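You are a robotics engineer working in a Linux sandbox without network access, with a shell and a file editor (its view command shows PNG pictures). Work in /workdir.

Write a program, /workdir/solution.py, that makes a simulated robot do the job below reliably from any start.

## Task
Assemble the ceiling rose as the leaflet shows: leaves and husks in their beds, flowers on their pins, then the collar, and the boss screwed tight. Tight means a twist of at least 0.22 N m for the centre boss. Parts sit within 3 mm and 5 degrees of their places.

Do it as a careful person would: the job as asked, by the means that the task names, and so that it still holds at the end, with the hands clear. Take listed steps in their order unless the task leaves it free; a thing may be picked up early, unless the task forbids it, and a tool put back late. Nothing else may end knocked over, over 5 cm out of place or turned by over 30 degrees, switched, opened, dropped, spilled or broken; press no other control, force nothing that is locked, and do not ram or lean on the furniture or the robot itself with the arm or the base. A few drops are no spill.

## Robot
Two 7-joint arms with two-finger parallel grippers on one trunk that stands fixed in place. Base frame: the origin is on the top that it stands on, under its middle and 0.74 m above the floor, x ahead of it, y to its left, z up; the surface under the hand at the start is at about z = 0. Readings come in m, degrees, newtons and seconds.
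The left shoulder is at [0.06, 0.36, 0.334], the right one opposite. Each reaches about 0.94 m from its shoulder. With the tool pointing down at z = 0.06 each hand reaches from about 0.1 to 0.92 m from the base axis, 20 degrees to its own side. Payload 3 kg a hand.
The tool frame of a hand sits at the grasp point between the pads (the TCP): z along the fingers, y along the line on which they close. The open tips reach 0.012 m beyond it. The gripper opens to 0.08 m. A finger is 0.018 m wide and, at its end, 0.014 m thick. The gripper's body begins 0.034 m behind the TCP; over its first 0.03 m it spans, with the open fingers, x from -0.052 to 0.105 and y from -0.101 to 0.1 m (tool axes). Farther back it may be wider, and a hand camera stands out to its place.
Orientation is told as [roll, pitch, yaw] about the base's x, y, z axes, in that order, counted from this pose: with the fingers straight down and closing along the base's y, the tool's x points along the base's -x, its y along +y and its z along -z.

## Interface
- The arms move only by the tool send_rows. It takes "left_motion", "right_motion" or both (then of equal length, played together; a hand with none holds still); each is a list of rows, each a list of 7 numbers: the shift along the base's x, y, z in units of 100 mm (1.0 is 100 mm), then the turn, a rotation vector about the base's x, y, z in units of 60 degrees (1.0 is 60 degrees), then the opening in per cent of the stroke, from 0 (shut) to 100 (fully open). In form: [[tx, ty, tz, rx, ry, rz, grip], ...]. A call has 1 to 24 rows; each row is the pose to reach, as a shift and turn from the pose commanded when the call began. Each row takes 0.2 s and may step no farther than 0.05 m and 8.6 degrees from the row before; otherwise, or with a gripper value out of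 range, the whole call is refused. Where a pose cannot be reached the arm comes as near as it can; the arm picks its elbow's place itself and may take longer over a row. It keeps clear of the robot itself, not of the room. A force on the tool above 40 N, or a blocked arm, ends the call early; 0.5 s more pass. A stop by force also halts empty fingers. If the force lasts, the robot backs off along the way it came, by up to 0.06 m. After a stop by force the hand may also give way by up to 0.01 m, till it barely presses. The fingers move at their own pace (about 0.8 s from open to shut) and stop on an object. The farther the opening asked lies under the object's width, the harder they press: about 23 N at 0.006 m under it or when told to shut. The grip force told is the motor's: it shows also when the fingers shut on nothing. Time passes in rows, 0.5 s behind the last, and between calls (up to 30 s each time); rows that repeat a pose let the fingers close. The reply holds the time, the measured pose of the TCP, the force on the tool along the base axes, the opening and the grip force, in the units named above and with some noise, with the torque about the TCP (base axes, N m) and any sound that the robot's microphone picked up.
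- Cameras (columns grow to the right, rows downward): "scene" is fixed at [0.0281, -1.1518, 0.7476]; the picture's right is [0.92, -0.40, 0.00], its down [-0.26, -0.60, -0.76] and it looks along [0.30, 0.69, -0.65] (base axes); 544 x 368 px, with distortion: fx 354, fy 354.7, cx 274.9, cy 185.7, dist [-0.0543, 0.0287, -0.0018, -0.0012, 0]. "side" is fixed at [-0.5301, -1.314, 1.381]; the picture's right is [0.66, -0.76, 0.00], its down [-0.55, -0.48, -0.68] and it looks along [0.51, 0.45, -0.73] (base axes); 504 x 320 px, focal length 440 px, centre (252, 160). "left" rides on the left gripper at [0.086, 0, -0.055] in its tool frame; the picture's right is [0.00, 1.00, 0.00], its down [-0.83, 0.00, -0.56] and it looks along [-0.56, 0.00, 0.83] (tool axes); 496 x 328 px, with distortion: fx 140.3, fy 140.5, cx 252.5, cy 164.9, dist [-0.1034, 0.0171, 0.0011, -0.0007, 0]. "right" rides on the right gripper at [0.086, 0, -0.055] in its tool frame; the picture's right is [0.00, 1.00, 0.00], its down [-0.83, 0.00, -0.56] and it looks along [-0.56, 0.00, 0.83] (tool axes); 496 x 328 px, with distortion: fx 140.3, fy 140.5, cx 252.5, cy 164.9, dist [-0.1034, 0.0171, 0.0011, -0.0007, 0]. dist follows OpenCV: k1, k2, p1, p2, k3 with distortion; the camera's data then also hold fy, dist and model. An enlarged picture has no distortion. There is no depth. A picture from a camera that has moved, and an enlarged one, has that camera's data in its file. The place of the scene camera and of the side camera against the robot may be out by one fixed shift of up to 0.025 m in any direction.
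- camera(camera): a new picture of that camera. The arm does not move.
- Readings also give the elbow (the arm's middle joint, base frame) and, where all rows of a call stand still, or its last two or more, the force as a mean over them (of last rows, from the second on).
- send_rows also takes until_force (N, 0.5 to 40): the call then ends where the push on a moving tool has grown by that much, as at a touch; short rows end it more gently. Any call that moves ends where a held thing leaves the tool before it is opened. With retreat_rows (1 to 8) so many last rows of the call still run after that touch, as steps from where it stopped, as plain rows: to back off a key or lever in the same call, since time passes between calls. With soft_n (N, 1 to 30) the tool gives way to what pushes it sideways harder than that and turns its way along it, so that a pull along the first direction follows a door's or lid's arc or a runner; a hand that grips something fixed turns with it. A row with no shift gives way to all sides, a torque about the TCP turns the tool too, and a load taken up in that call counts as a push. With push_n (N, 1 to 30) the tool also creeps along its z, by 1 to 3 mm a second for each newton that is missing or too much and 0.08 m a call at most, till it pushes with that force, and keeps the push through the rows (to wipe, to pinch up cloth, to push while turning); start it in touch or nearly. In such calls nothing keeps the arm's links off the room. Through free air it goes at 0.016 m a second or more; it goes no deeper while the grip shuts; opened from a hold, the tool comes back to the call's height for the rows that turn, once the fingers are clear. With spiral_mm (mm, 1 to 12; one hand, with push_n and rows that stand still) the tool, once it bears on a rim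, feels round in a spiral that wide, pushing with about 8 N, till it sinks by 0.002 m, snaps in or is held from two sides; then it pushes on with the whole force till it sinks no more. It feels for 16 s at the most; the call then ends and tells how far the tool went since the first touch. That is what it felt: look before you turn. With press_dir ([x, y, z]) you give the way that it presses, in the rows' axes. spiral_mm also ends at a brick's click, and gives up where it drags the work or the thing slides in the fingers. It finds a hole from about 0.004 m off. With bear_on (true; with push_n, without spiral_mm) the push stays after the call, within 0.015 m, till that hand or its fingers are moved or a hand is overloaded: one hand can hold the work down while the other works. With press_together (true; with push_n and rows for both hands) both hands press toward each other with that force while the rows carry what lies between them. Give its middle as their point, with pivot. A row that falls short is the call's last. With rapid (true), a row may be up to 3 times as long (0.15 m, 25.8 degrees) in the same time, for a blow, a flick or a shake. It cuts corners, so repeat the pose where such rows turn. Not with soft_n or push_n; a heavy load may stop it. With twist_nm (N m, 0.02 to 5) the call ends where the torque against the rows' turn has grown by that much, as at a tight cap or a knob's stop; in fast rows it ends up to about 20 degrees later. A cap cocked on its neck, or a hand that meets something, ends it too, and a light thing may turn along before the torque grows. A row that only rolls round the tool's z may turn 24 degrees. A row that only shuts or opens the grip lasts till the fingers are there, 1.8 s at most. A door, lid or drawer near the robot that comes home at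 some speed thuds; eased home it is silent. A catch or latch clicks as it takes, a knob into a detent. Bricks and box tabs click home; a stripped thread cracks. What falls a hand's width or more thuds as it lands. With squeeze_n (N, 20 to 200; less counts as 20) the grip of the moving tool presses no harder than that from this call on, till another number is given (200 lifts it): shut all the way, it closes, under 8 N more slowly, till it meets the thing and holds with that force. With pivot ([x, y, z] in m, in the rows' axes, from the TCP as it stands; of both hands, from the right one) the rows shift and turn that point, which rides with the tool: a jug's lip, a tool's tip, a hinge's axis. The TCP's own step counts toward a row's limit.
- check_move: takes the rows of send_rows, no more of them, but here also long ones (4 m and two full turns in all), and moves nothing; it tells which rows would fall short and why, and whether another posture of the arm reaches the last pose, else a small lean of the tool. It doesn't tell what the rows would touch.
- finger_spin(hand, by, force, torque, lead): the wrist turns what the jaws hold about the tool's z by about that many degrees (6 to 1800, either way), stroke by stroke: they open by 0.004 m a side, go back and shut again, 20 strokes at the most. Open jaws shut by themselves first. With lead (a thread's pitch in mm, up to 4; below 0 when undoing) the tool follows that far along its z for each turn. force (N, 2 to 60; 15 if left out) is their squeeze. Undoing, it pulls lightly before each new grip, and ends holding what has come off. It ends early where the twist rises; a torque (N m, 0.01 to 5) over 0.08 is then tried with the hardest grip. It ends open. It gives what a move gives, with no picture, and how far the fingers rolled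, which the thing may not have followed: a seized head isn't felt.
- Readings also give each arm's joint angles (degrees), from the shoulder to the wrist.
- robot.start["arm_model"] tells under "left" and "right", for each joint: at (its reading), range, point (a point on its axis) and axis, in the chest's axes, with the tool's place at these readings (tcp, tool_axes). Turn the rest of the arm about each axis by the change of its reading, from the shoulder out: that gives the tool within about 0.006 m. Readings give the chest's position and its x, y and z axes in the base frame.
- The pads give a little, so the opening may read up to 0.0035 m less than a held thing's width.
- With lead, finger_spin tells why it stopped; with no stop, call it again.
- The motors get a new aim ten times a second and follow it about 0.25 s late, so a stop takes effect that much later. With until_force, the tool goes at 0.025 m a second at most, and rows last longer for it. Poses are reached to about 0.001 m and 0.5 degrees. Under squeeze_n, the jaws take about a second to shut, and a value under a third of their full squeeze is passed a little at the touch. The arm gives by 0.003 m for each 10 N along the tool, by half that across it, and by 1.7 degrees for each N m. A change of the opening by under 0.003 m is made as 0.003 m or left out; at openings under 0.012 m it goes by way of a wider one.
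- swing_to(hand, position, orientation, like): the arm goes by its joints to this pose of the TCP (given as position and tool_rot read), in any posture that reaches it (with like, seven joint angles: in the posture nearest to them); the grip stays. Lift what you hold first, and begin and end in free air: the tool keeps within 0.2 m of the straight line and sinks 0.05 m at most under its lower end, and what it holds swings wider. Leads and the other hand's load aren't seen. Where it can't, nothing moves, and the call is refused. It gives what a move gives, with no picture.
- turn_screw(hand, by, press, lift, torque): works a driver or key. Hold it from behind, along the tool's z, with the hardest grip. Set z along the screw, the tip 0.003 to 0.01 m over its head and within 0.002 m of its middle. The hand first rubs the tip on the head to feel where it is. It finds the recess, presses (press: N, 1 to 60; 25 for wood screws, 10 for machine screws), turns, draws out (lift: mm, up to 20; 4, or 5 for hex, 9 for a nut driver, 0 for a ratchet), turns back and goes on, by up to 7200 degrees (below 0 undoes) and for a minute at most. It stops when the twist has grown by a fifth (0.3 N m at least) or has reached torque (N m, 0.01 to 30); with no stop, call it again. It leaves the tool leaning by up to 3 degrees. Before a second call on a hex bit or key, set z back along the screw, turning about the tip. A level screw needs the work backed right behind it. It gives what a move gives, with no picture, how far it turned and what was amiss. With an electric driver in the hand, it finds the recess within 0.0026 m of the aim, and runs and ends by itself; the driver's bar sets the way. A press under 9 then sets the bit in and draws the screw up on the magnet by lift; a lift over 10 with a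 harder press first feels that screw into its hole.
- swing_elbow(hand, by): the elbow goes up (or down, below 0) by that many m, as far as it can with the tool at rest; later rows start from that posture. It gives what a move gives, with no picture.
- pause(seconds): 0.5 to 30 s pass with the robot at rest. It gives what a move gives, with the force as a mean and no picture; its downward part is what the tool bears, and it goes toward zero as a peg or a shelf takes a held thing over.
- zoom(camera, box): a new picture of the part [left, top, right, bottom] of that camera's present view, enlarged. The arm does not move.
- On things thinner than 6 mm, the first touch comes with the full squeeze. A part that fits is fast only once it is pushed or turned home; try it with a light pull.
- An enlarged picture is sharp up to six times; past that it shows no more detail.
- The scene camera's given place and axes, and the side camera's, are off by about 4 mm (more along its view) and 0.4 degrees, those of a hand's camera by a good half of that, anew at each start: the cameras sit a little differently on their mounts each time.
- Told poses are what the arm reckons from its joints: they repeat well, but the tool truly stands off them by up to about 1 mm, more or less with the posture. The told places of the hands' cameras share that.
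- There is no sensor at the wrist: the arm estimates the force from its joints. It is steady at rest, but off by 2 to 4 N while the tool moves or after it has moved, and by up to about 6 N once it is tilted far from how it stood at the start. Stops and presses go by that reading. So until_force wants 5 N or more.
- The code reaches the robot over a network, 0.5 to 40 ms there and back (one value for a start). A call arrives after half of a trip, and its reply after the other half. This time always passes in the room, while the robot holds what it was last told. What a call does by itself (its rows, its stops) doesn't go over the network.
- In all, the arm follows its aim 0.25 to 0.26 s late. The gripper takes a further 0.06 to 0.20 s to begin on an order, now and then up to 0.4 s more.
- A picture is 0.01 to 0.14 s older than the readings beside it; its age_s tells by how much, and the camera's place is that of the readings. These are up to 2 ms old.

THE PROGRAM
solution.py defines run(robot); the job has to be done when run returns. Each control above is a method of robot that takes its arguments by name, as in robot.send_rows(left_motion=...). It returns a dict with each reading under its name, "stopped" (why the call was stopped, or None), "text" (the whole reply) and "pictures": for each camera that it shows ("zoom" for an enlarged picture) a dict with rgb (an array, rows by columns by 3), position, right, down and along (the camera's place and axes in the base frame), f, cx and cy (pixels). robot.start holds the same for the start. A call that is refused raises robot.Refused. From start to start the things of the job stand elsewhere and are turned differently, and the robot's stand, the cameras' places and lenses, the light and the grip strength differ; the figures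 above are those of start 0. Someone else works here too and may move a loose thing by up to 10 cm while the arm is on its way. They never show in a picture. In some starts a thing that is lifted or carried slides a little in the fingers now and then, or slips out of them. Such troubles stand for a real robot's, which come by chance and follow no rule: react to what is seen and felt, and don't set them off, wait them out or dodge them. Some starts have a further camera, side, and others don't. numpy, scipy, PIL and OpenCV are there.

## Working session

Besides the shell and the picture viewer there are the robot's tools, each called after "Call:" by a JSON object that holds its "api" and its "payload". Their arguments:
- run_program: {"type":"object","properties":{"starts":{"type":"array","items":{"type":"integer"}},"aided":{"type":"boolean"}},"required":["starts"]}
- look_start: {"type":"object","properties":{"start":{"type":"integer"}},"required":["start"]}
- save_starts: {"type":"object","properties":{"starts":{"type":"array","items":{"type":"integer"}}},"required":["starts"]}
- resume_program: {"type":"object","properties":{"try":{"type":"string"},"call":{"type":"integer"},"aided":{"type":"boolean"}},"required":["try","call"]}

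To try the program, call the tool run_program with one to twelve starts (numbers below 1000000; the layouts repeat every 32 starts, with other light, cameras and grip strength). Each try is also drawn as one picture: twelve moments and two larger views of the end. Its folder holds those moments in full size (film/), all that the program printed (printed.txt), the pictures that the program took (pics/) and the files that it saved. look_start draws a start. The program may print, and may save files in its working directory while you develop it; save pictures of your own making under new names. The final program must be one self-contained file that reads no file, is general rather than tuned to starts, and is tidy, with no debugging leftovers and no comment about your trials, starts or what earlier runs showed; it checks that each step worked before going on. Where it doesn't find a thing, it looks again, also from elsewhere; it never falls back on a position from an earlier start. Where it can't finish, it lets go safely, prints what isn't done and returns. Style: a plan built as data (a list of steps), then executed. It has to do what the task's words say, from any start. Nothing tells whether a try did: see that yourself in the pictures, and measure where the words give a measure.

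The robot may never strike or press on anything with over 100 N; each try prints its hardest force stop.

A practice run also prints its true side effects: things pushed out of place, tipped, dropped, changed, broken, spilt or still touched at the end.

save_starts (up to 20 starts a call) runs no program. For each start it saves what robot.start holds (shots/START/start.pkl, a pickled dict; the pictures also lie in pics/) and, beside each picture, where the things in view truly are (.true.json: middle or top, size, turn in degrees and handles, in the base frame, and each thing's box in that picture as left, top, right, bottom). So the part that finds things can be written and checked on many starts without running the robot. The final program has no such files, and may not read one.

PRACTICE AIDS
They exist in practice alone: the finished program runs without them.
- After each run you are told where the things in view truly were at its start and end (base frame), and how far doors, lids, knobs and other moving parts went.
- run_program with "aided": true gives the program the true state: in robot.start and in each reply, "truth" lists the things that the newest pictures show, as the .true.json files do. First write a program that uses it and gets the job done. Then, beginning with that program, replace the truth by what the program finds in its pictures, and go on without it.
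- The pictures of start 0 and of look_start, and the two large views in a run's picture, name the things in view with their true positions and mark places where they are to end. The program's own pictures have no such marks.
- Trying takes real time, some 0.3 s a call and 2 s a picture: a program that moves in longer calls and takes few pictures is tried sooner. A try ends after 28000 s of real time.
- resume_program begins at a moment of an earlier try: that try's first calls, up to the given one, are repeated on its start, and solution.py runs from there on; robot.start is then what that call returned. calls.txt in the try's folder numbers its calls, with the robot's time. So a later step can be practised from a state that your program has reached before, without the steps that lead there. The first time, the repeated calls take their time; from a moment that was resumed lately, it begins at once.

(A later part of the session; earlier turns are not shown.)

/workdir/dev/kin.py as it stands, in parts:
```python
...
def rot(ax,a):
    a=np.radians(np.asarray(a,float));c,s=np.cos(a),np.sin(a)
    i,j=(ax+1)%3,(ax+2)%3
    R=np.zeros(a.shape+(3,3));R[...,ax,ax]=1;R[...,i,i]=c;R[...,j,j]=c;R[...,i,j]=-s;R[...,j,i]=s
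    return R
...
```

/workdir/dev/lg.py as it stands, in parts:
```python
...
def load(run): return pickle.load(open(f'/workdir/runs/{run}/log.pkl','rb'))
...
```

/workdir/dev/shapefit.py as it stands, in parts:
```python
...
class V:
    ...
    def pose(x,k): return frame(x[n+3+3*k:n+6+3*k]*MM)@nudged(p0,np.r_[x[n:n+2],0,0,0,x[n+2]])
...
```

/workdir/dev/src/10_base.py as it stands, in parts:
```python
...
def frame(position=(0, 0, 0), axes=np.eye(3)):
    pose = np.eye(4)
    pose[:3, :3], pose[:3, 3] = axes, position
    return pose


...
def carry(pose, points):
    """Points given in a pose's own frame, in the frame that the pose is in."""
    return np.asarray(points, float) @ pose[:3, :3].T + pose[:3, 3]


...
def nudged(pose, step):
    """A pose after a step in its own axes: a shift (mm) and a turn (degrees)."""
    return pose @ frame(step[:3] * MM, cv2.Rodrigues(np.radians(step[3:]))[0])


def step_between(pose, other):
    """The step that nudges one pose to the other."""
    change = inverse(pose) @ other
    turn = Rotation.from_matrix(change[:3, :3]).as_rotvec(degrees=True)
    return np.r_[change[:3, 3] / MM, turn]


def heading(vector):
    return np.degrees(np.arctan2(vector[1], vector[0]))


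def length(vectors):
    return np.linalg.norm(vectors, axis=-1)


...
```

View /workdir/view/a.png

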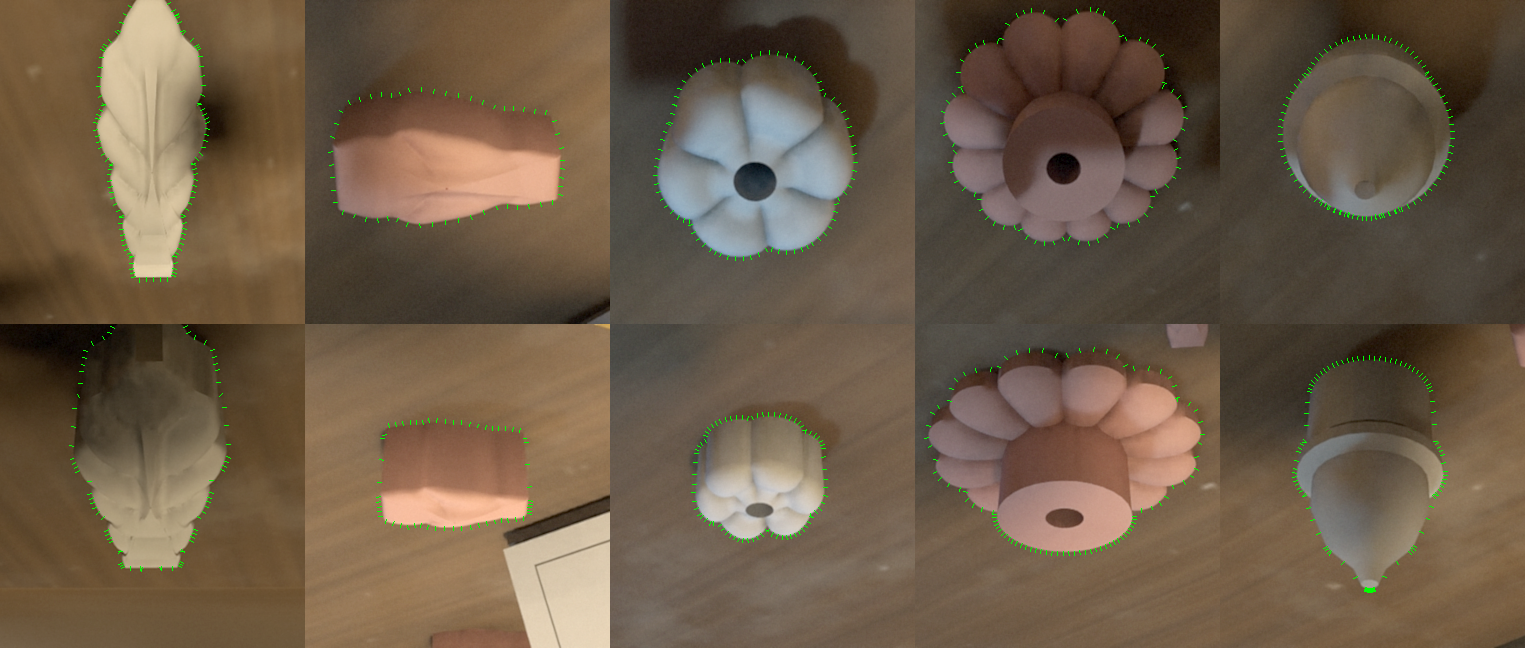

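```bash
cd /workdir/dev && cat > src/50_kin.py <<'E'
# ------------------------------------------------------------ the robot's body

SIDES = ("left", "right")
SHOULDER = {"left": np.array([0.06, 0.36, 0.334]), "right": np.array([0.06, -0.36, 0.334])}
JOINT_SIGN = {"left": np.array([-1, 1, -1, 1, -1, 1, -1]), "right": np.ones(7)}
JOINT_MIN = np.array([-164, -99, -164, 6, -164, -33, -209])
JOINT_MAX = np.array([164, 99, 164, 174, 164, 179, 119])
LINK_END = np.array([(0, 0, 0), (0, 0, 0), (0.0825, 0, 0.316), (-0.0825, 0, 0.384),
                     (0, 0, 0), (-0.088, 0, 0), (0, 0, 0.207)])
POINTING_DOWN = np.diag([-1.0, 1.0, -1.0])
FULL_OPENING = 0.08

# Rows of balls that stand for the links: link, first and last middle (mm, from
# the link's end), radius, count.
ARM_BALLS = [
    (0, (0, 0, -190), (0, -15, -90), 58, 3), (0, (0, -35, -40), (0, -70, 0), 60, 2),
    (1, (0, 15, 0), (0, 70, 0), 60, 2), (1, (0, 40, 60), (0, 0, 130), 60, 2),
    (1, (0, 0, 185), (0, 0, 240), 57, 2), (2, (-50, 25, -40), (0, 55, 0), 57, 2),
    (3, (82, 0, -384), (82, -55, -384), 56, 2), (3, (32, -25, -344), (0, 0, -284), 57, 2),
    (4, (0, 0, -235), (0, 10, -200), 56, 2), (4, (0, 60, -150), (0, 85, -60), 38, 3),
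    (4, (0, 78, 0), (0, 35, 0), 53, 2), (5, (0, -5, 0), (-45, 0, 0), 47, 2),
    (5, (-88, 0, -45), (-88, 0, 25), 47, 3), (6, (0, 0, -135), (0, 45, -130), 44, 2)]
HAND_BALLS = [
    (6, (0, -78, -62), (0, 78, -62), 26, 9), (6, (0, -75, -85), (0, 75, -85), 31, 6),
    (6, (89, 0, -64), (89, 0, -64), 23, 1), (6, (62, 0, -76), (42, 0, -85), 12, 2),
    *[(6, (x, -96, -39), (x, 96, -39), 5, 17) for x in (-14, 0, 14)],
    *[(6, (x, -14, z), (x, 14, z), 4, 3) for x, z in ((-34, -50), (-48, -50), (-48, -65), (-48, -80))]]
# A finger, from its pad outwards: x, y, z, radius (mm).
FINGER_BALLS = np.array([(x, y, z, 3) for x in (-6, 6) for y in (3, 11) for z in (-4, 2, 8)]
                        + [(0, 7, 8.5, 3.5), (0, 13, -13, 10), (0, 17, -26, 11)]) * MM


def ball_table(rows):
    links, middles, radii = zip(*[(link, middle, radius) for link, first, last, radius, count in rows
                                  for middle in np.linspace(first, last, count)])
    return np.array(links), np.array(middles) * MM, np.array(radii) * MM


BALL_LINK, BALL_MIDDLE, BALL_RADIUS = ball_table(ARM_BALLS + HAND_BALLS)
FIRST_HAND_BALL = sum(row[-1] for row in ARM_BALLS)


def chain(side, joints):
    """The axes and end points of the seven links, for an array of postures."""
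    angles = np.asarray(joints, float) * JOINT_SIGN[side]
    axes, ends = [np.eye(3)], [SHOULDER[side]]
    for link in range(7):
        axes.append(axes[-1] @ rot(1 if link % 2 else 2, angles[..., link]))
        ends.append(ends[-1] + axes[-1] @ LINK_END[link])
    return np.stack(axes[1:], axis=-3), np.stack(ends[1:], axis=-2)


def tool_pose(side, joints):
    axes, ends = chain(side, joints)
    return frame(ends[6], axes[6])


def body_balls(side, joints):
    axes, ends = chain(side, joints)
    return np.concatenate([ends[..., link, None, :] + BALL_MIDDLE[BALL_LINK == link]
                           @ np.swapaxes(axes[..., link, :, :], -1, -2) for link in range(7)], axis=-2)


def hand_balls(opening):
    """The hand with its fingers: rows of x, y, z in the tool's frame, and radius."""
    finger = FINGER_BALLS + (0, opening / 2, 0, 0)
    body = np.c_[BALL_MIDDLE, BALL_RADIUS][FIRST_HAND_BALL:]
    return np.concatenate([finger, finger * (1, -1, 1, 1), body])


def joint_room(joints):
    """Degrees left to the nearest end of a joint's range."""
    return np.minimum(joints - JOINT_MIN, JOINT_MAX - joints).min(axis=-1)


def postures(side, pose):
    """All postures that reach a tool pose, sampled along the last joint's range."""
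    sign = JOINT_SIGN[side]
    q7 = np.arange(JOINT_MIN[6] + 3, JOINT_MAX[6] - 2, 2.0) * sign[6]
    hand = pose[:3, :3] @ rot(2, -q7)
    to_wrist = carry(pose, -LINK_END[6]) - hand @ LINK_END[5] - SHOULDER[side]
    upper, fore = length(LINK_END[2:4])
    crook = np.arcsin(LINK_END[2, 0] / upper) + np.arcsin(LINK_END[2, 0] / fore)
    seen = np.einsum("nji,nj->ni", hand, to_wrist)
    found = []
    with np.errstate(invalid="ignore"):
        elbow = np.arccos((upper ** 2 + fore ** 2 - length(to_wrist) ** 2) / (2 * upper * fore))
        q4 = 180 - np.degrees(elbow - crook)
        span = rot(1, -q4) @ LINK_END[2] + LINK_END[3]
        spread = np.arccos(span[:, 2] / np.hypot(seen[:, 0], seen[:, 2]))
        for wrist, shoulder in product((1, -1), repeat=2):
            q6 = (np.degrees(np.arctan2(-seen[:, 0], seen[:, 2]) + wrist * spread) + 90) % 360 - 90
            turned = np.einsum("nij,nj->ni", rot(1, q6), seen) / span[:, :1]
            q5 = np.degrees(np.arctan2(-turned[:, 1], turned[:, 0]))
            arm = hand @ rot(1, -q6) @ rot(2, -q5) @ rot(1, -q4)
            q1 = heading(shoulder * arm[:, :2, 2].T)
            q2 = shoulder * np.degrees(np.arccos(arm[:, 2, 2]))
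            q3 = heading(shoulder * (arm[:, 2, :2] * (-1, 1)).T)
            found.append(np.stack([q1, q2, q3, q4, q5, q6, q7], axis=1) * sign)
        found = np.concatenate(found)
        return found[joint_room(found) > 2]


def follow(side, joints, pose):
    """The postures that an array of postures passes into on a short way to a pose."""
    joints = np.array(joints, float)
    for _ in range(8):
        axes, ends = chain(side, joints)
        turn = Rotation.from_matrix(pose[:3, :3] @ np.swapaxes(axes[:, 6], 1, 2)).as_rotvec()
        miss = np.c_[pose[:3, 3] - ends[:, 6], turn / 4]
        if length(miss).max() < 0.3 * MM:
            break
        pivots = np.where(np.arange(7)[:, None] % 2, axes[..., 1], axes[..., 2])
        starts = ends - np.einsum("nlij,lj->nli", axes, LINK_END)
        rates = np.concatenate([np.cross(pivots, ends[:, 6:] - starts), pivots / 4], axis=2)
        stride = miss * np.minimum(1, 0.04 / np.maximum(length(miss), 1e-9))[:, None]
        stiff = np.swapaxes(rates, 1, 2) @ rates + 1e-5 * np.eye(6)
        joints += np.degrees(rates @ np.linalg.solve(stiff, stride[..., None]))[..., 0] * JOINT_SIGN[side]
    return joints, length(miss) < 2 * MM


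E
cat > orc2.py <<'E'
import re,pickle
for f in ('10_base','50_kin'): exec(open(f'src/{f}.py').read())
np.set_printoptions(suppress=True,precision=1,linewidth=170)
O=pickle.load(open('../runs/007_start29/log.pkl','rb'))
D=[]
for h,qs,Ps,R,t in O:
    m=re.search(r'\(row (\d+): ([^;]*); short by ([\d.]+)',t)
    if not m or 'meet' not in m[2] or int(m[1])==1: continue
    k=int(m[1])-1;P=(Ps[k]+Ps[k-1])/2;q=qs[h][None];p0=tool_pose(h,q[0]);st=step_between(p0,frame(Ps[0],R))
    for a in np.linspace(0,1,10): q,_=follow(h,q,nudged(p0,st*a))
    q,ok=follow(h,q,frame(P,R))
    if joint_room(q)[0]<0: continue
    hb=hand_balls(.048);B=np.c_[np.r_[carry(frame(P,R),hb[:,:3]),body_balls(h,q[0])[:FIRST_HAND_BALL][20:]],np.r_[hb[:,3],BALL_RADIUS[20:FIRST_HAND_BALL]]]
    own=body_balls('right',q[0] if h=='right' else qs['right'])[:11]
    D.append((h,abs(Ps[-1,1])<.15,B,(length(B[:,None,:3]-own[None])-B[:,3:]-BALL_RADIUS[:11]),m[2],P))
def cyl(P,x,y,r,top):
    a=np.hypot(P[:,0]-x,P[:,1]-y)-r;b=P[:,2]-top;return np.hypot(np.maximum(a,0),np.maximum(b,0))+np.minimum(np.maximum(a,b),0)
def dist(x,d):
    x=x*MM;B=d[2];P=B[:,:3]-[.06,-.36,0]
    return np.stack([cyl(P,*x[:4])-B[:,3]-x[8],cyl(P,*x[4:8])-B[:,3]-x[8],d[3].min(1)-x[9]])
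S=[d for d in D if not d[1]];x0=np.array([0,0,70,140,-60,0,85,100,25,25.])
r=least_squares(lambda x:np.r_[[dist(x,d).min()/MM for d in S],(x-x0)*.05],x0,loss='soft_l1',f_scale=2);print(r.x,len(S),np.percentile(r.fun[:len(S)],[0,2,10,50,90,98,100]))
for d,e in zip(S,r.fun):
    if abs(e)>7:
        a=dist(r.x,d);i,j=np.unravel_index(a.argmin(),a.shape);print(d[0],round(e),i,j,(d[2][j]-[.06,-.36,0,0])/MM,a.min(1)/MM,d[4][-9:])
for d in D:
    if d[1]:
        B=d[2];a=np.hypot(B[:,0]+.01+.1*B[:,2],B[:,1])-B[:,3];j=a.argmin();print('pole',(B[j]/MM),round(a[j]/MM),round((cyl(B,0,0,.04,.05)-B[:,3]).min()/MM),end='; ')
L=pickle.load(open('../runs/006_start29/log.pkl','rb'))
print()
for q in [e[4]['right_joint angles'] for e in L if e[4]['stopped']]+[[29.1,12.9,-113,170.2,-140.8,-19,-54],[13.2,14,-95.4,165.1,-138.3,-21.3,-54],[-20.5,21.7,-63,170.7,-132.3,-20.6,-64]]:
    b=body_balls('right',q);B=np.c_[b,BALL_RADIUS][18:];a=dist(r.x,(0,0,B,length(B[:,None,:3]-b[None,:11])-B[:,3:]-BALL_RADIUS[:11]));print(q,a.min(1)/MM,a.argmin(1)+18)
E
python3 orc2.py
```

```text
[ -6.4   4.9 122.8 169.2 -57.3  -0.1  84.  108.9 -22.3 -57. ] 187 [-25.5 -19.7 -10.8  -0.3  14.9  29.3  41.5]
right 7 0 26 [100.2 -24.9 123.9   3. ] [  7.2  96.2 101.3] ot's body
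right 7 0 23 [103.9  -4.7 121.    3. ] [  7.3  97.  102.3] ot's body
right -11 0 11 [86.2 -3.  16.1  3. ] [-10.6  78.7 100.5] ot's body
right 8 0 11 [104.1  15.2 120.6   3. ] [ 7.5 98.3 99. ] ot's body
right 17 0 11 [113.7   1.7 120.9   3. ] [ 16.7 107.1 112.1] ot's body
right 17 0 11 [108.9  39.7  60.4   3. ] [ 16.9 106.1 125.1] ot's body
right 11 0 11 [ 99.8  47.4 119.6   3. ] [ 10.9 100.1 103.3] ot's body
right 9 0 8 [105.2  16.4 120.7   3. ] [ 8.7 99.4 98.5] ot's body
right 13 0 26 [109.2  -7.1 121.6   3. ] [ 12.7 102.8 107.7] ot's body
right -10 0 26 [ 76.5 -37.3  15.    3. ] [-10.4  74.2  92.8] ot's body
right 7 0 45 [123.   25.  169.4  23. ] [  7.5  98.1 104.1] ot's body
right 8 0 8 [104.3  -4.2 121.2   3. ] [ 7.6 95.1 95.3] ot's body
right 12 0 26 [106.8 -16.4  60.4   3. ] [ 11.7 100.2 112. ] ot's body
right -7 0 23 [  1.7 -91.   61.8   3. ] [-7.2 41.2 95.6] ot's body
right -9 0 11 [ 67.4 -54.3  11.8   3. ] [-8.8 71.2 99.1] ot's body
right -8 0 45 [ 60.7 -89.7 124.6  23. ] [-7.5 59.9 86.1] ot's body
right -7 0 45 [ 60.7 -90.  121.9  23. ] [-7.3 35.2 86.8] ot's body
right -8 0 11 [ 35.3 -81.   15.8   3. ] [ -8.   58.2 101. ] ot's body
right -19 0 26 [-10.4 -79.2  16.4   3. ] [-19.3  27.2  83.6] ot's body
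right 11 0 11 [ 86.6 -61.4 123.1   3. ] [ 10.7  93.  104.2] ot's body
right -12 0 45 [ 36.7 -97.5 124.3  23. ] [-12.4  52.9  82.1] ot's body
right -8 0 8 [ 66.5 -57.4  12.3   3. ] [-7.6 62.9 89. ] ot's body
right -9 0 45 [ 75.5 -74.8 119.7  23. ] [-9.2 68.5 85.1] ot's body
right -15 0 26 [ 42.9 -68.8  12.1   3. ] [-14.8  37.3  89. ] ot's body
right -10 0 45 [ 42.1 -97.7 122.2  23. ] [-10.   46.6  84.7] ot's body
right -8 0 45 [ 53.7 -93.2 121.9  23. ] [-8.4 61.5 85.9] ot's body
right 12 0 11 [ 89.3 -59.6  61.1   3. ] [ 11.9  93.5 118.5] ot's body
right -8 0 45 [ 64.9 -85.5 124.   23. ] [-8.4 66.1 85.2] ot's body
right 12 0 11 [ 63.3 -86.9 120.5   3. ] [ 11.8  84.9 106.1] ot's body
right -24 0 11 [ 45.9 -54.5  13.9   3. ] [-24.3  51.9  87.9] ot's body
right -22 0 23 [ 13.2 -74.2  17.    3. ] [-22.   34.3  83.8] ot's body
right -11 0 45 [ 49.1 -92.8 122.1  23. ] [-11.1  57.9  83.3] ot's body
right 9 0 11 [ 52.4 -90.6 116.3   3. ] [  8.7  78.  104.3] ot's body
right -10 0 45 [ 55.  -90.9 124.4  23. ] [-9.7 61.4 84.1] ot's body
right 14 0 11 [ 74.  -80.7  61.3   3. ] [ 14.   89.4 125.8] ot's body
right 20 0 26 [-71.5 -99.7  18.3   3. ] [ 19.8  35.9 132.1] ot's body
right -12 0 26 [-30.8 -83.4  16.9   3. ] [-11.8  22.7 100.9] ot's body
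right -10 0 45 [   6.2 -108.2  124.2   23. ] [-9.7 36.9 86.2] ot's body
right 20 0 45 [ -45.3 -133.4  123.8   23. ] [ 20.2  32.8 118.3] ot's body
right 18 0 26 [ -49.9 -109.   120.8    3. ] [ 18.5  47.1 118.2] ot's body
right 21 0 45 [ -21.1 -139.   123.9   23. ] [ 21.2  36.  118.1] ot's body
right -21 0 45 [-21.5 -96.9 123.8  23. ] [-20.5  23.6  77.3] ot's body
right -17 0 45 [   5.5 -101.4  120.1   23. ] [-16.5  36.2  80.3] ot's body
right -9 0 45 [   4.  -109.3  121.4   23. ] [-8.8 33.4 87.7] ot's body
right 33 0 26 [ -78.7 -110.4   61.2    3. ] [ 32.6  36.6 150. ] ot's body
right 17 0 23 [-67.  -99.8 122.4   3. ] [ 17.5  38.6 109.6] ot's body
right -12 0 45 [  17.5 -104.2  121.4   23. ] [-11.8  45.2  84.1] ot's body
right 33 0 26 [ -71.2 -115.    15.2    3. ] [ 32.8  34.8 142. ] ot's body
right 10 0 82 [-67.1 -93.5  53.5   5. ] [ 10.1  27.2 114.8] ot's body
right 28 0 45 [ -59.5 -137.4  169.6   23. ] [ 28.4  44.2 127.1] ot's body
right 17 0 23 [-68.  -99.  119.2   3. ] [17.3 36.8 89.7] ot's body
right -13 0 45 [   0.3 -105.5  122.8   23. ] [-12.9  38.   83.7] ot's body
right 11 0 23 [-55.2 -99.2 121.    3. ] [ 11.5  36.9 104. ] ot's body
right -12 0 45 [  29.1 -101.3  120.4   23. ] [-11.5  49.6  84. ] ot's body
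right -16 0 11 [ 26.  -76.7  15.6   3. ] [-15.7  44.3  86.9] ot's body
right 25 0 26 [ -62.3 -110.3   61.6    3. ] [ 24.6  40.1 126.3] ot's body
right -9 0 11 [44.9 84.3 16.   3. ] [ -8.9  53.7 109.7] ot's body
right 9 0 11 [ 54.7  99.7 117.3   3. ] [  9.4  85.8 112.9] ot's body
right 13 0 26 [80.4 83.2 61.4  3. ] [ 13.4  96.1 132.9] ot's body
right 8 0 26 [58.2 95.7 60.8  3. ] [  8.   85.3 121.8] ot's body
right 16 0 26 [ 96.9  65.7 119.7   3. ] [ 16.4 103.6 115.6] ot's body
right 17 0 26 [ 67.2  99.7 116.6   3. ] [ 16.6  95.2 119.4] ot's body
right -13 0 23 [51.6 74.9 16.7  3. ] [-12.5  47.1  93.3] ot's body
right -17 0 26 [68.3 47.6 16.8  3. ] [-17.4  69.6  99.6] ot's body
right -26 0 11 [ 8.8 81.3 16.9  3. ] [-25.5  40.1  99.8] ot's body
right 18 0 26 [ 91.6  77.2 119.1   3. ] [ 18.3 103.6 116.2] ot's body
right 42 0 11 [ 38.5 142.7  16.3   3. ] [ 41.5  91.9 164. ] ot's body
left -8 2 117 [ -3.   62.9 371.9  47. ] [19.1 80.  -7.9] other arm
left -11 0 48 [-19.9  98.5 126.3   5. ] [-10.9  44.5  96.1] ot's body
left 11 0 86 [101.5  46.5 163.    5. ] [11.  94.5 37.5] other arm
left 15 2 118 [119.9  61.5 337.   47. ] [ 35.6 125.6  14.9] other arm
left -8 0 39 [ 30.4 122.8 145.   31. ] [-8.  59.   2.9] ot's body
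left -7 0 103 [ -3.2 102.  110.    4. ] [-7.2 44.5 20.9] ot's body
left -12 0 39 [ 15.7 122.5 100.   31. ] [-11.7  50.   21.4] ot's body
left -9 0 44 [ 35.7 120.4 145.   31. ] [-8.5 60.6 42.2] ot's body
left 32 0 104 [129.4  12.4 167.8   4. ] [ 31.5 136.9  60.6] other arm
left 10 0 44 [131.9 -25.6 145.   31. ] [ 10.2 100.1  89.1] other arm
left -10 0 98 [12.4 98.7 71.7  5. ] [-9.8 54.1 82.8] ot's body
left -11 0 98 [-54.8  86.2 124.3   5. ] [-10.8  32.9  98. ] ot's body
left -12 0 45 [  5.7 115.7  79.   23. ] [-12.   47.1  77.4] ot's body
left 7 0 44 [128.8 -26.3 108.9  31. ] [ 7.3 95.2 91.8] ot's body
left 15 0 44 [132.1 -42.3  99.5  31. ] [ 14.9 101.3 113.7] ot's body
left 7 0 64 [ 94.7  52.1 159.    5. ] [  7.1 108.9  76.5] other arm
left 27 0 98 [ 66.8 115.4 159.    5. ] [ 27.1 116.4  61.2] other arm
pole [ -4.2  61.4 308.   53. ] 18 61; pole [44.1 17.2 54.   5. ] 57 3; pole [ 3.  53.9 79.  23. ] 35 6; pole [ 29.8 -17.1  65.    4. ] 45 9; pole [ 15.8   3.1 110.    4. ] 33 20; pole [ 68.8  13.8 145.   44. ] 50 8; pole [  3.8   6.4 159.    5. ] 25 65; 
[3.1, 12.9, -86.2, 165.5, -135.4, -18.8, -57.9] [ 55.  117.2  80.6] [110 105  26]
[29.1, 12.9, -113, 170.2, -140.8, -19, -54] [24.3 94.6 31.2] [104 105  27]
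[13.2, 14, -95.4, 165.1, -138.3, -21.3, -54] [ 54.8 120.9  65.3] [107 105  27]
[-20.5, 21.7, -63, 170.7, -132.3, -20.6, -64] [-21.3  42.5  54.4] [104 105  21]
```

```bash
cd /workdir && ls -la . dev dev/src runs && cat dev/src/*.py
```

```text
.:
total 40
drwxr-xr-x  8 agent agent 4096 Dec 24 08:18 .
drwxr-xr-x 22 root  root  4096 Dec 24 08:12 ..
drwxr-xr-x  3 agent agent 4096 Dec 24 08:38 dev
drwxr-xr-x  2 agent agent 4096 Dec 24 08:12 pics
drwxr-xr-x  6 agent agent 4096 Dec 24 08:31 runs
drwxr-xr-x 42 agent agent 4096 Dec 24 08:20 shots
-rw-r--r--  1 agent agent 6322 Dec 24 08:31 solution.py
drwxr-xr-x  3 agent agent 4096 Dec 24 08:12 start0
drwxr-xr-x  2 agent agent 4096 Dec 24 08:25 view

dev:
total 10924
drwxr-xr-x 3 agent agent     4096 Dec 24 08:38 .
drwxr-xr-x 8 agent agent     4096 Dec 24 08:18 ..
-rw-r--r-- 1 agent agent     2468 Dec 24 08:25 ba.py
-rw-r--r-- 1 agent agent     1596 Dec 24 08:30 body.py
-rw-r--r-- 1 agent agent     2524 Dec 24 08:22 exp1.py
-rw-r--r-- 1 agent agent     2346 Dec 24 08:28 exp2.py
-rw-r--r-- 1 agent agent     1349 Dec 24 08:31 exp3.py
-rw-r--r-- 1 agent agent     4973 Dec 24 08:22 kin.py
-rw-r--r-- 1 agent agent      958 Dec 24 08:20 l2.py
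-rw-r--r-- 1 agent agent     1220 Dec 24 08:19 layout.py
-rw-r--r-- 1 agent agent     1409 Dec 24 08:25 lg.py
-rw-r--r-- 1 agent agent      711 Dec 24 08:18 mont.py
-rw-r--r-- 1 agent agent      654 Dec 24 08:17 montage.py
-rw-r--r-- 1 agent agent     1238 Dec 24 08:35 orc.py
-rw-r--r-- 1 agent agent     2260 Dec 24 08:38 orc2.py
-rw-r--r-- 1 agent agent 11097503 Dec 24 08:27 plate_cams.pkl
-rw-r--r-- 1 agent agent     4745 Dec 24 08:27 platefit.py
-rw-r--r-- 1 agent agent     3744 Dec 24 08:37 shapefit.py
-rw-r--r-- 1 agent agent     2014 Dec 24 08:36 shp.py
drwxr-xr-x 2 agent agent     4096 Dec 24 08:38 src

dev/src:
total 28
drwxr-xr-x 2 agent agent 4096 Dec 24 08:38 .
drwxr-xr-x 3 agent agent 4096 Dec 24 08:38 ..
-rw-r--r-- 1 agent agent 2651 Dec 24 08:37 10_base.py
-rw-r--r-- 1 agent agent 1385 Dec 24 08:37 20_shapes.py
-rw-r--r-- 1 agent agent 1794 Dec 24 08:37 30_view.py
-rw-r--r-- 1 agent agent 6098 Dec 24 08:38 50_kin.py

runs:
total 24
drwxr-xr-x 6 agent agent 4096 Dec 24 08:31 .
drwxr-xr-x 8 agent agent 4096 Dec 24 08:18 ..
drwxr-xr-x 4 agent agent 4096 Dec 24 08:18 003_start0
drwxr-xr-x 4 agent agent 4096 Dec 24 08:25 005_start26
drwxr-xr-x 4 agent agent 4096 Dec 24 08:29 006_start29
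drwxr-xr-x 4 agent agent 4096 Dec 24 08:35 007_start29
"""Assemble the ceiling rose: leaves, husks, flowers, collar and boss.

The job is a list of steps (make_plan) that run() carries out in order. Things
are found with the hand cameras by fitting their outlines to the pictures, and
the arms move along paths that are checked against all that has been seen.
Lengths are in metres and angles in degrees, unless a table says millimetres.
A pose is a 4 x 4 matrix in the base frame.
"""
from dataclasses import dataclass, field
from itertools import product

import cv2
import numpy as np
from scipy.optimize import least_squares
from scipy.spatial.transform import Rotation

MM = 0.001


class Setback(Exception):
    """An attempt has failed in a way that another attempt may make good."""


# ------------------------------------------------------------------ geometry

def rot(axis, degrees):
    """Rotation matrices about axis 0, 1 or 2, for one angle or an array."""
    angle = np.radians(np.asarray(degrees, float))
    i, j = (axis + 1) % 3, (axis + 2) % 3
    matrix = np.zeros(angle.shape + (3, 3))
    matrix[..., axis, axis] = 1
    matrix[..., i, i] = matrix[..., j, j] = np.cos(angle)
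    matrix[..., j, i] = np.sin(angle)
    matrix[..., i, j] = -np.sin(angle)
    return matrix


def frame(position=(0, 0, 0), axes=np.eye(3)):
    pose = np.eye(4)
    pose[:3, :3], pose[:3, 3] = axes, position
    return pose


def inverse(pose):
    return frame(-pose[:3, :3].T @ pose[:3, 3], pose[:3, :3].T)


def carry(pose, points):
    """Points given in a pose's own frame, in the frame that the pose is in."""
    return np.asarray(points, float) @ pose[:3, :3].T + pose[:3, 3]


def raised(pose, height):
    return frame((0, 0, height)) @ pose


def spun(pose, degrees):
    return pose @ frame(axes=rot(2, degrees))


def nudged(pose, step):
    """A pose after a step in its own axes: a shift (mm) and a turn (degrees)."""
    return pose @ frame(step[:3] * MM, cv2.Rodrigues(np.radians(step[3:]))[0])


def step_between(pose, other):
    """The step that nudges one pose to the other."""
    change = inverse(pose) @ other
    turn = Rotation.from_matrix(change[:3, :3]).as_rotvec(degrees=True)
    return np.r_[change[:3, 3] / MM, turn]


def heading(vector):
    return np.degrees(np.arctan2(vector[1], vector[0]))


def length(vectors):
    return np.linalg.norm(vectors, axis=-1)


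def unit(vectors):
    return vectors / np.maximum(length(vectors), 1e-12)[..., None]


def apart(pose, other):
    """How far two poses are from each other, seen from above."""
    return length(pose[:2, 3] - other[:2, 3])


def tilt(pose):
    return np.degrees(np.arccos(np.clip(pose[2, 2], -1, 1)))


# ------------------------------------------------------------------- the kit
# A part's frame is in the middle of its underside. Its surface is a stack of
# rings with equally many points. The tables of this section are in mm.

def blade(edge):
    """A leaf-like part from rows of x, half width, edge height, rib height."""
    edge = np.array(edge, float)
    half = np.concatenate([np.linspace(a, b, int((b[0] - a[0]) / 3) + 1, endpoint=False)
                           for a, b in zip(edge, edge[1:])] + [edge[-1:]])
    across = np.array([[1, share, 1, 1] for share in (-0.6, -0.2, 0.2, 0.6)])
    x, y, side, rib = np.concatenate([half * [1, -1, 1, 1], edge[-1] * across,
                                      half[::-1], edge[0] * across[::-1]]).T
    rings = [(0, 0 * side), (1, 0 * side), (1, side / 3), (1, side * 2 / 3), (1, side),
             (0.6, 0.3 * side + 0.7 * rib), (0, rib)]
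    return np.array([np.c_[x, y * share, z] for share, z in rings]) * MM


def rosette(petals, rings):
    """A round part from rows of radius, height, and what both lose between petals."""
    angle = np.radians(np.arange(0, 360, 5.0))
    swell = np.abs(np.cos(petals * angle / 2))
    notch = 1 - swell ** 0.7
    return np.array([np.c_[(r - dr * notch) * np.cos(angle), (r - dr * notch) * np.sin(angle),
                           z - dz * notch] for r, z, dr, dz in rings]) * MM


# ------------------------------------------------------------------ pictures

def outline(view, surface, pose):
    """Points of a surface that lie on its outline in a view.

    Gives the points (in the part's frame), their outward normals in the
    picture, and the mask of the part.
    """
    grid = view.project(carry(pose, surface))
    ahead = np.roll(grid, -1, axis=1)
    quads = np.stack([grid[:-1], ahead[:-1], ahead[1:], grid[1:]], axis=2)
    a, b = quads[:, :, 2] - quads[:, :, 0], quads[:, :, 3] - quads[:, :, 1]
    facing = a[..., 0] * b[..., 1] < a[..., 1] * b[..., 0]
    mask = view.fill(quads[facing])
    side = facing.astype(int)
    around, upward = side[1:] - side[:-1], np.roll(side, 1, axis=1) - side
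    points = np.concatenate([(surface + np.roll(surface, -1, axis=1))[1:-1][around != 0],
                             (surface[1:] + surface[:-1])[upward != 0]]) / 2
    runs = np.concatenate([((ahead - grid)[1:-1] * around[..., None])[around != 0],
                           ((grid[1:] - grid[:-1]) * upward[..., None])[upward != 0]])
    normals = unit(runs[:, ::-1] * [-1, 1])
    beyond = view.project(carry(pose, points)) + 2 * normals
    outer = (sample(mask, beyond, outside=1) < 0.5) & (length(runs) > 0.7)
    return points[outer], normals[outer], mask


def sample(image, pixels, outside=0):
    """An image's values at pixel places of any array shape."""
    places = np.asarray(pixels, np.float32)
    flat = places.reshape(-1, 2)
    padded = np.resize(flat, (len(flat) // 1024 + 1, 1024, 2))
    values = cv2.remap(image.astype(np.float32, copy=False), padded, None, cv2.INTER_LINEAR,
                       borderValue=(outside,) * 4)
    return values.reshape((-1,) + image.shape[2:])[:len(flat)].reshape(places.shape[:-1] + image.shape[2:])


# ------------------------------------------------------------ the robot's body

SIDES = ("left", "right")
SHOULDER = {"left": np.array([0.06, 0.36, 0.334]), "right": np.array([0.06, -0.36, 0.334])}
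JOINT_SIGN = {"left": np.array([-1, 1, -1, 1, -1, 1, -1]), "right": np.ones(7)}
JOINT_MIN = np.array([-164, -99, -164, 6, -164, -33, -209])
JOINT_MAX = np.array([164, 99, 164, 174, 164, 179, 119])
LINK_END = np.array([(0, 0, 0), (0, 0, 0), (0.0825, 0, 0.316), (-0.0825, 0, 0.384),
                     (0, 0, 0), (-0.088, 0, 0), (0, 0, 0.207)])
POINTING_DOWN = np.diag([-1.0, 1.0, -1.0])
FULL_OPENING = 0.08

# Rows of balls that stand for the links: link, first and last middle (mm, from
# the link's end), radius, count.
ARM_BALLS = [
    (0, (0, 0, -190), (0, -15, -90), 58, 3), (0, (0, -35, -40), (0, -70, 0), 60, 2),
    (1, (0, 15, 0), (0, 70, 0), 60, 2), (1, (0, 40, 60), (0, 0, 130), 60, 2),
    (1, (0, 0, 185), (0, 0, 240), 57, 2), (2, (-50, 25, -40), (0, 55, 0), 57, 2),
    (3, (82, 0, -384), (82, -55, -384), 56, 2), (3, (32, -25, -344), (0, 0, -284), 57, 2),
    (4, (0, 0, -235), (0, 10, -200), 56, 2), (4, (0, 60, -150), (0, 85, -60), 38, 3),
    (4, (0, 78, 0), (0, 35, 0), 53, 2), (5, (0, -5, 0), (-45, 0, 0), 47, 2),
    (5, (-88, 0, -45), (-88, 0, 25), 47, 3), (6, (0, 0, -135), (0, 45, -130), 44, 2)]
HAND_BALLS = [
    (6, (0, -78, -62), (0, 78, -62), 26, 9), (6, (0, -75, -85), (0, 75, -85), 31, 6),
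    (6, (89, 0, -64), (89, 0, -64), 23, 1), (6, (62, 0, -76), (42, 0, -85), 12, 2),
    *[(6, (x, -96, -39), (x, 96, -39), 5, 17) for x in (-14, 0, 14)],
    *[(6, (x, -14, z), (x, 14, z), 4, 3) for x, z in ((-34, -50), (-48, -50), (-48, -65), (-48, -80))]]
# A finger, from its pad outwards: x, y, z, radius (mm).
FINGER_BALLS = np.array([(x, y, z, 3) for x in (-6, 6) for y in (3, 11) for z in (-4, 2, 8)]
                        + [(0, 7, 8.5, 3.5), (0, 13, -13, 10), (0, 17, -26, 11)]) * MM


def ball_table(rows):
    links, middles, radii = zip(*[(link, middle, radius) for link, first, last, radius, count in rows
                                  for middle in np.linspace(first, last, count)])
    return np.array(links), np.array(middles) * MM, np.array(radii) * MM


BALL_LINK, BALL_MIDDLE, BALL_RADIUS = ball_table(ARM_BALLS + HAND_BALLS)
FIRST_HAND_BALL = sum(row[-1] for row in ARM_BALLS)


def chain(side, joints):
    """The axes and end points of the seven links, for an array of postures."""
    angles = np.asarray(joints, float) * JOINT_SIGN[side]
    axes, ends = [np.eye(3)], [SHOULDER[side]]
    for link in range(7):
        axes.append(axes[-1] @ rot(1 if link % 2 else 2, angles[..., link]))
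        ends.append(ends[-1] + axes[-1] @ LINK_END[link])
    return np.stack(axes[1:], axis=-3), np.stack(ends[1:], axis=-2)


def tool_pose(side, joints):
    axes, ends = chain(side, joints)
    return frame(ends[6], axes[6])


def body_balls(side, joints):
    axes, ends = chain(side, joints)
    return np.concatenate([ends[..., link, None, :] + BALL_MIDDLE[BALL_LINK == link]
                           @ np.swapaxes(axes[..., link, :, :], -1, -2) for link in range(7)], axis=-2)


def hand_balls(opening):
    """The hand with its fingers: rows of x, y, z in the tool's frame, and radius."""
    finger = FINGER_BALLS + (0, opening / 2, 0, 0)
    body = np.c_[BALL_MIDDLE, BALL_RADIUS][FIRST_HAND_BALL:]
    return np.concatenate([finger, finger * (1, -1, 1, 1), body])


def joint_room(joints):
    """Degrees left to the nearest end of a joint's range."""
    return np.minimum(joints - JOINT_MIN, JOINT_MAX - joints).min(axis=-1)


def postures(side, pose):
    """All postures that reach a tool pose, sampled along the last joint's range."""
    sign = JOINT_SIGN[side]
    q7 = np.arange(JOINT_MIN[6] + 3, JOINT_MAX[6] - 2, 2.0) * sign[6]
    hand = pose[:3, :3] @ rot(2, -q7)
    to_wrist = carry(pose, -LINK_END[6]) - hand @ LINK_END[5] - SHOULDER[side]
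    upper, fore = length(LINK_END[2:4])
    crook = np.arcsin(LINK_END[2, 0] / upper) + np.arcsin(LINK_END[2, 0] / fore)
    seen = np.einsum("nji,nj->ni", hand, to_wrist)
    found = []
    with np.errstate(invalid="ignore"):
        elbow = np.arccos((upper ** 2 + fore ** 2 - length(to_wrist) ** 2) / (2 * upper * fore))
        q4 = 180 - np.degrees(elbow - crook)
        span = rot(1, -q4) @ LINK_END[2] + LINK_END[3]
        spread = np.arccos(span[:, 2] / np.hypot(seen[:, 0], seen[:, 2]))
        for wrist, shoulder in product((1, -1), repeat=2):
            q6 = (np.degrees(np.arctan2(-seen[:, 0], seen[:, 2]) + wrist * spread) + 90) % 360 - 90
            turned = np.einsum("nij,nj->ni", rot(1, q6), seen) / span[:, :1]
            q5 = np.degrees(np.arctan2(-turned[:, 1], turned[:, 0]))
            arm = hand @ rot(1, -q6) @ rot(2, -q5) @ rot(1, -q4)
            q1 = heading(shoulder * arm[:, :2, 2].T)
            q2 = shoulder * np.degrees(np.arccos(arm[:, 2, 2]))
            q3 = heading(shoulder * (arm[:, 2, :2] * (-1, 1)).T)
            found.append(np.stack([q1, q2, q3, q4, q5, q6, q7], axis=1) * sign)
        found = np.concatenate(found)
        return found[joint_room(found) > 2]


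def follow(side, joints, pose):
    """The postures that an array of postures passes into on a short way to a pose."""
    joints = np.array(joints, float)
    for _ in range(8):
        axes, ends = chain(side, joints)
        turn = Rotation.from_matrix(pose[:3, :3] @ np.swapaxes(axes[:, 6], 1, 2)).as_rotvec()
        miss = np.c_[pose[:3, 3] - ends[:, 6], turn / 4]
        if length(miss).max() < 0.3 * MM:
            break
        pivots = np.where(np.arange(7)[:, None] % 2, axes[..., 1], axes[..., 2])
        starts = ends - np.einsum("nlij,lj->nli", axes, LINK_END)
        rates = np.concatenate([np.cross(pivots, ends[:, 6:] - starts), pivots / 4], axis=2)
        stride = miss * np.minimum(1, 0.04 / np.maximum(length(miss), 1e-9))[:, None]
        stiff = np.swapaxes(rates, 1, 2) @ rates + 1e-5 * np.eye(6)
        joints += np.degrees(rates @ np.linalg.solve(stiff, stride[..., None]))[..., 0] * JOINT_SIGN[side]
    return joints, length(miss) < 2 * MM
```

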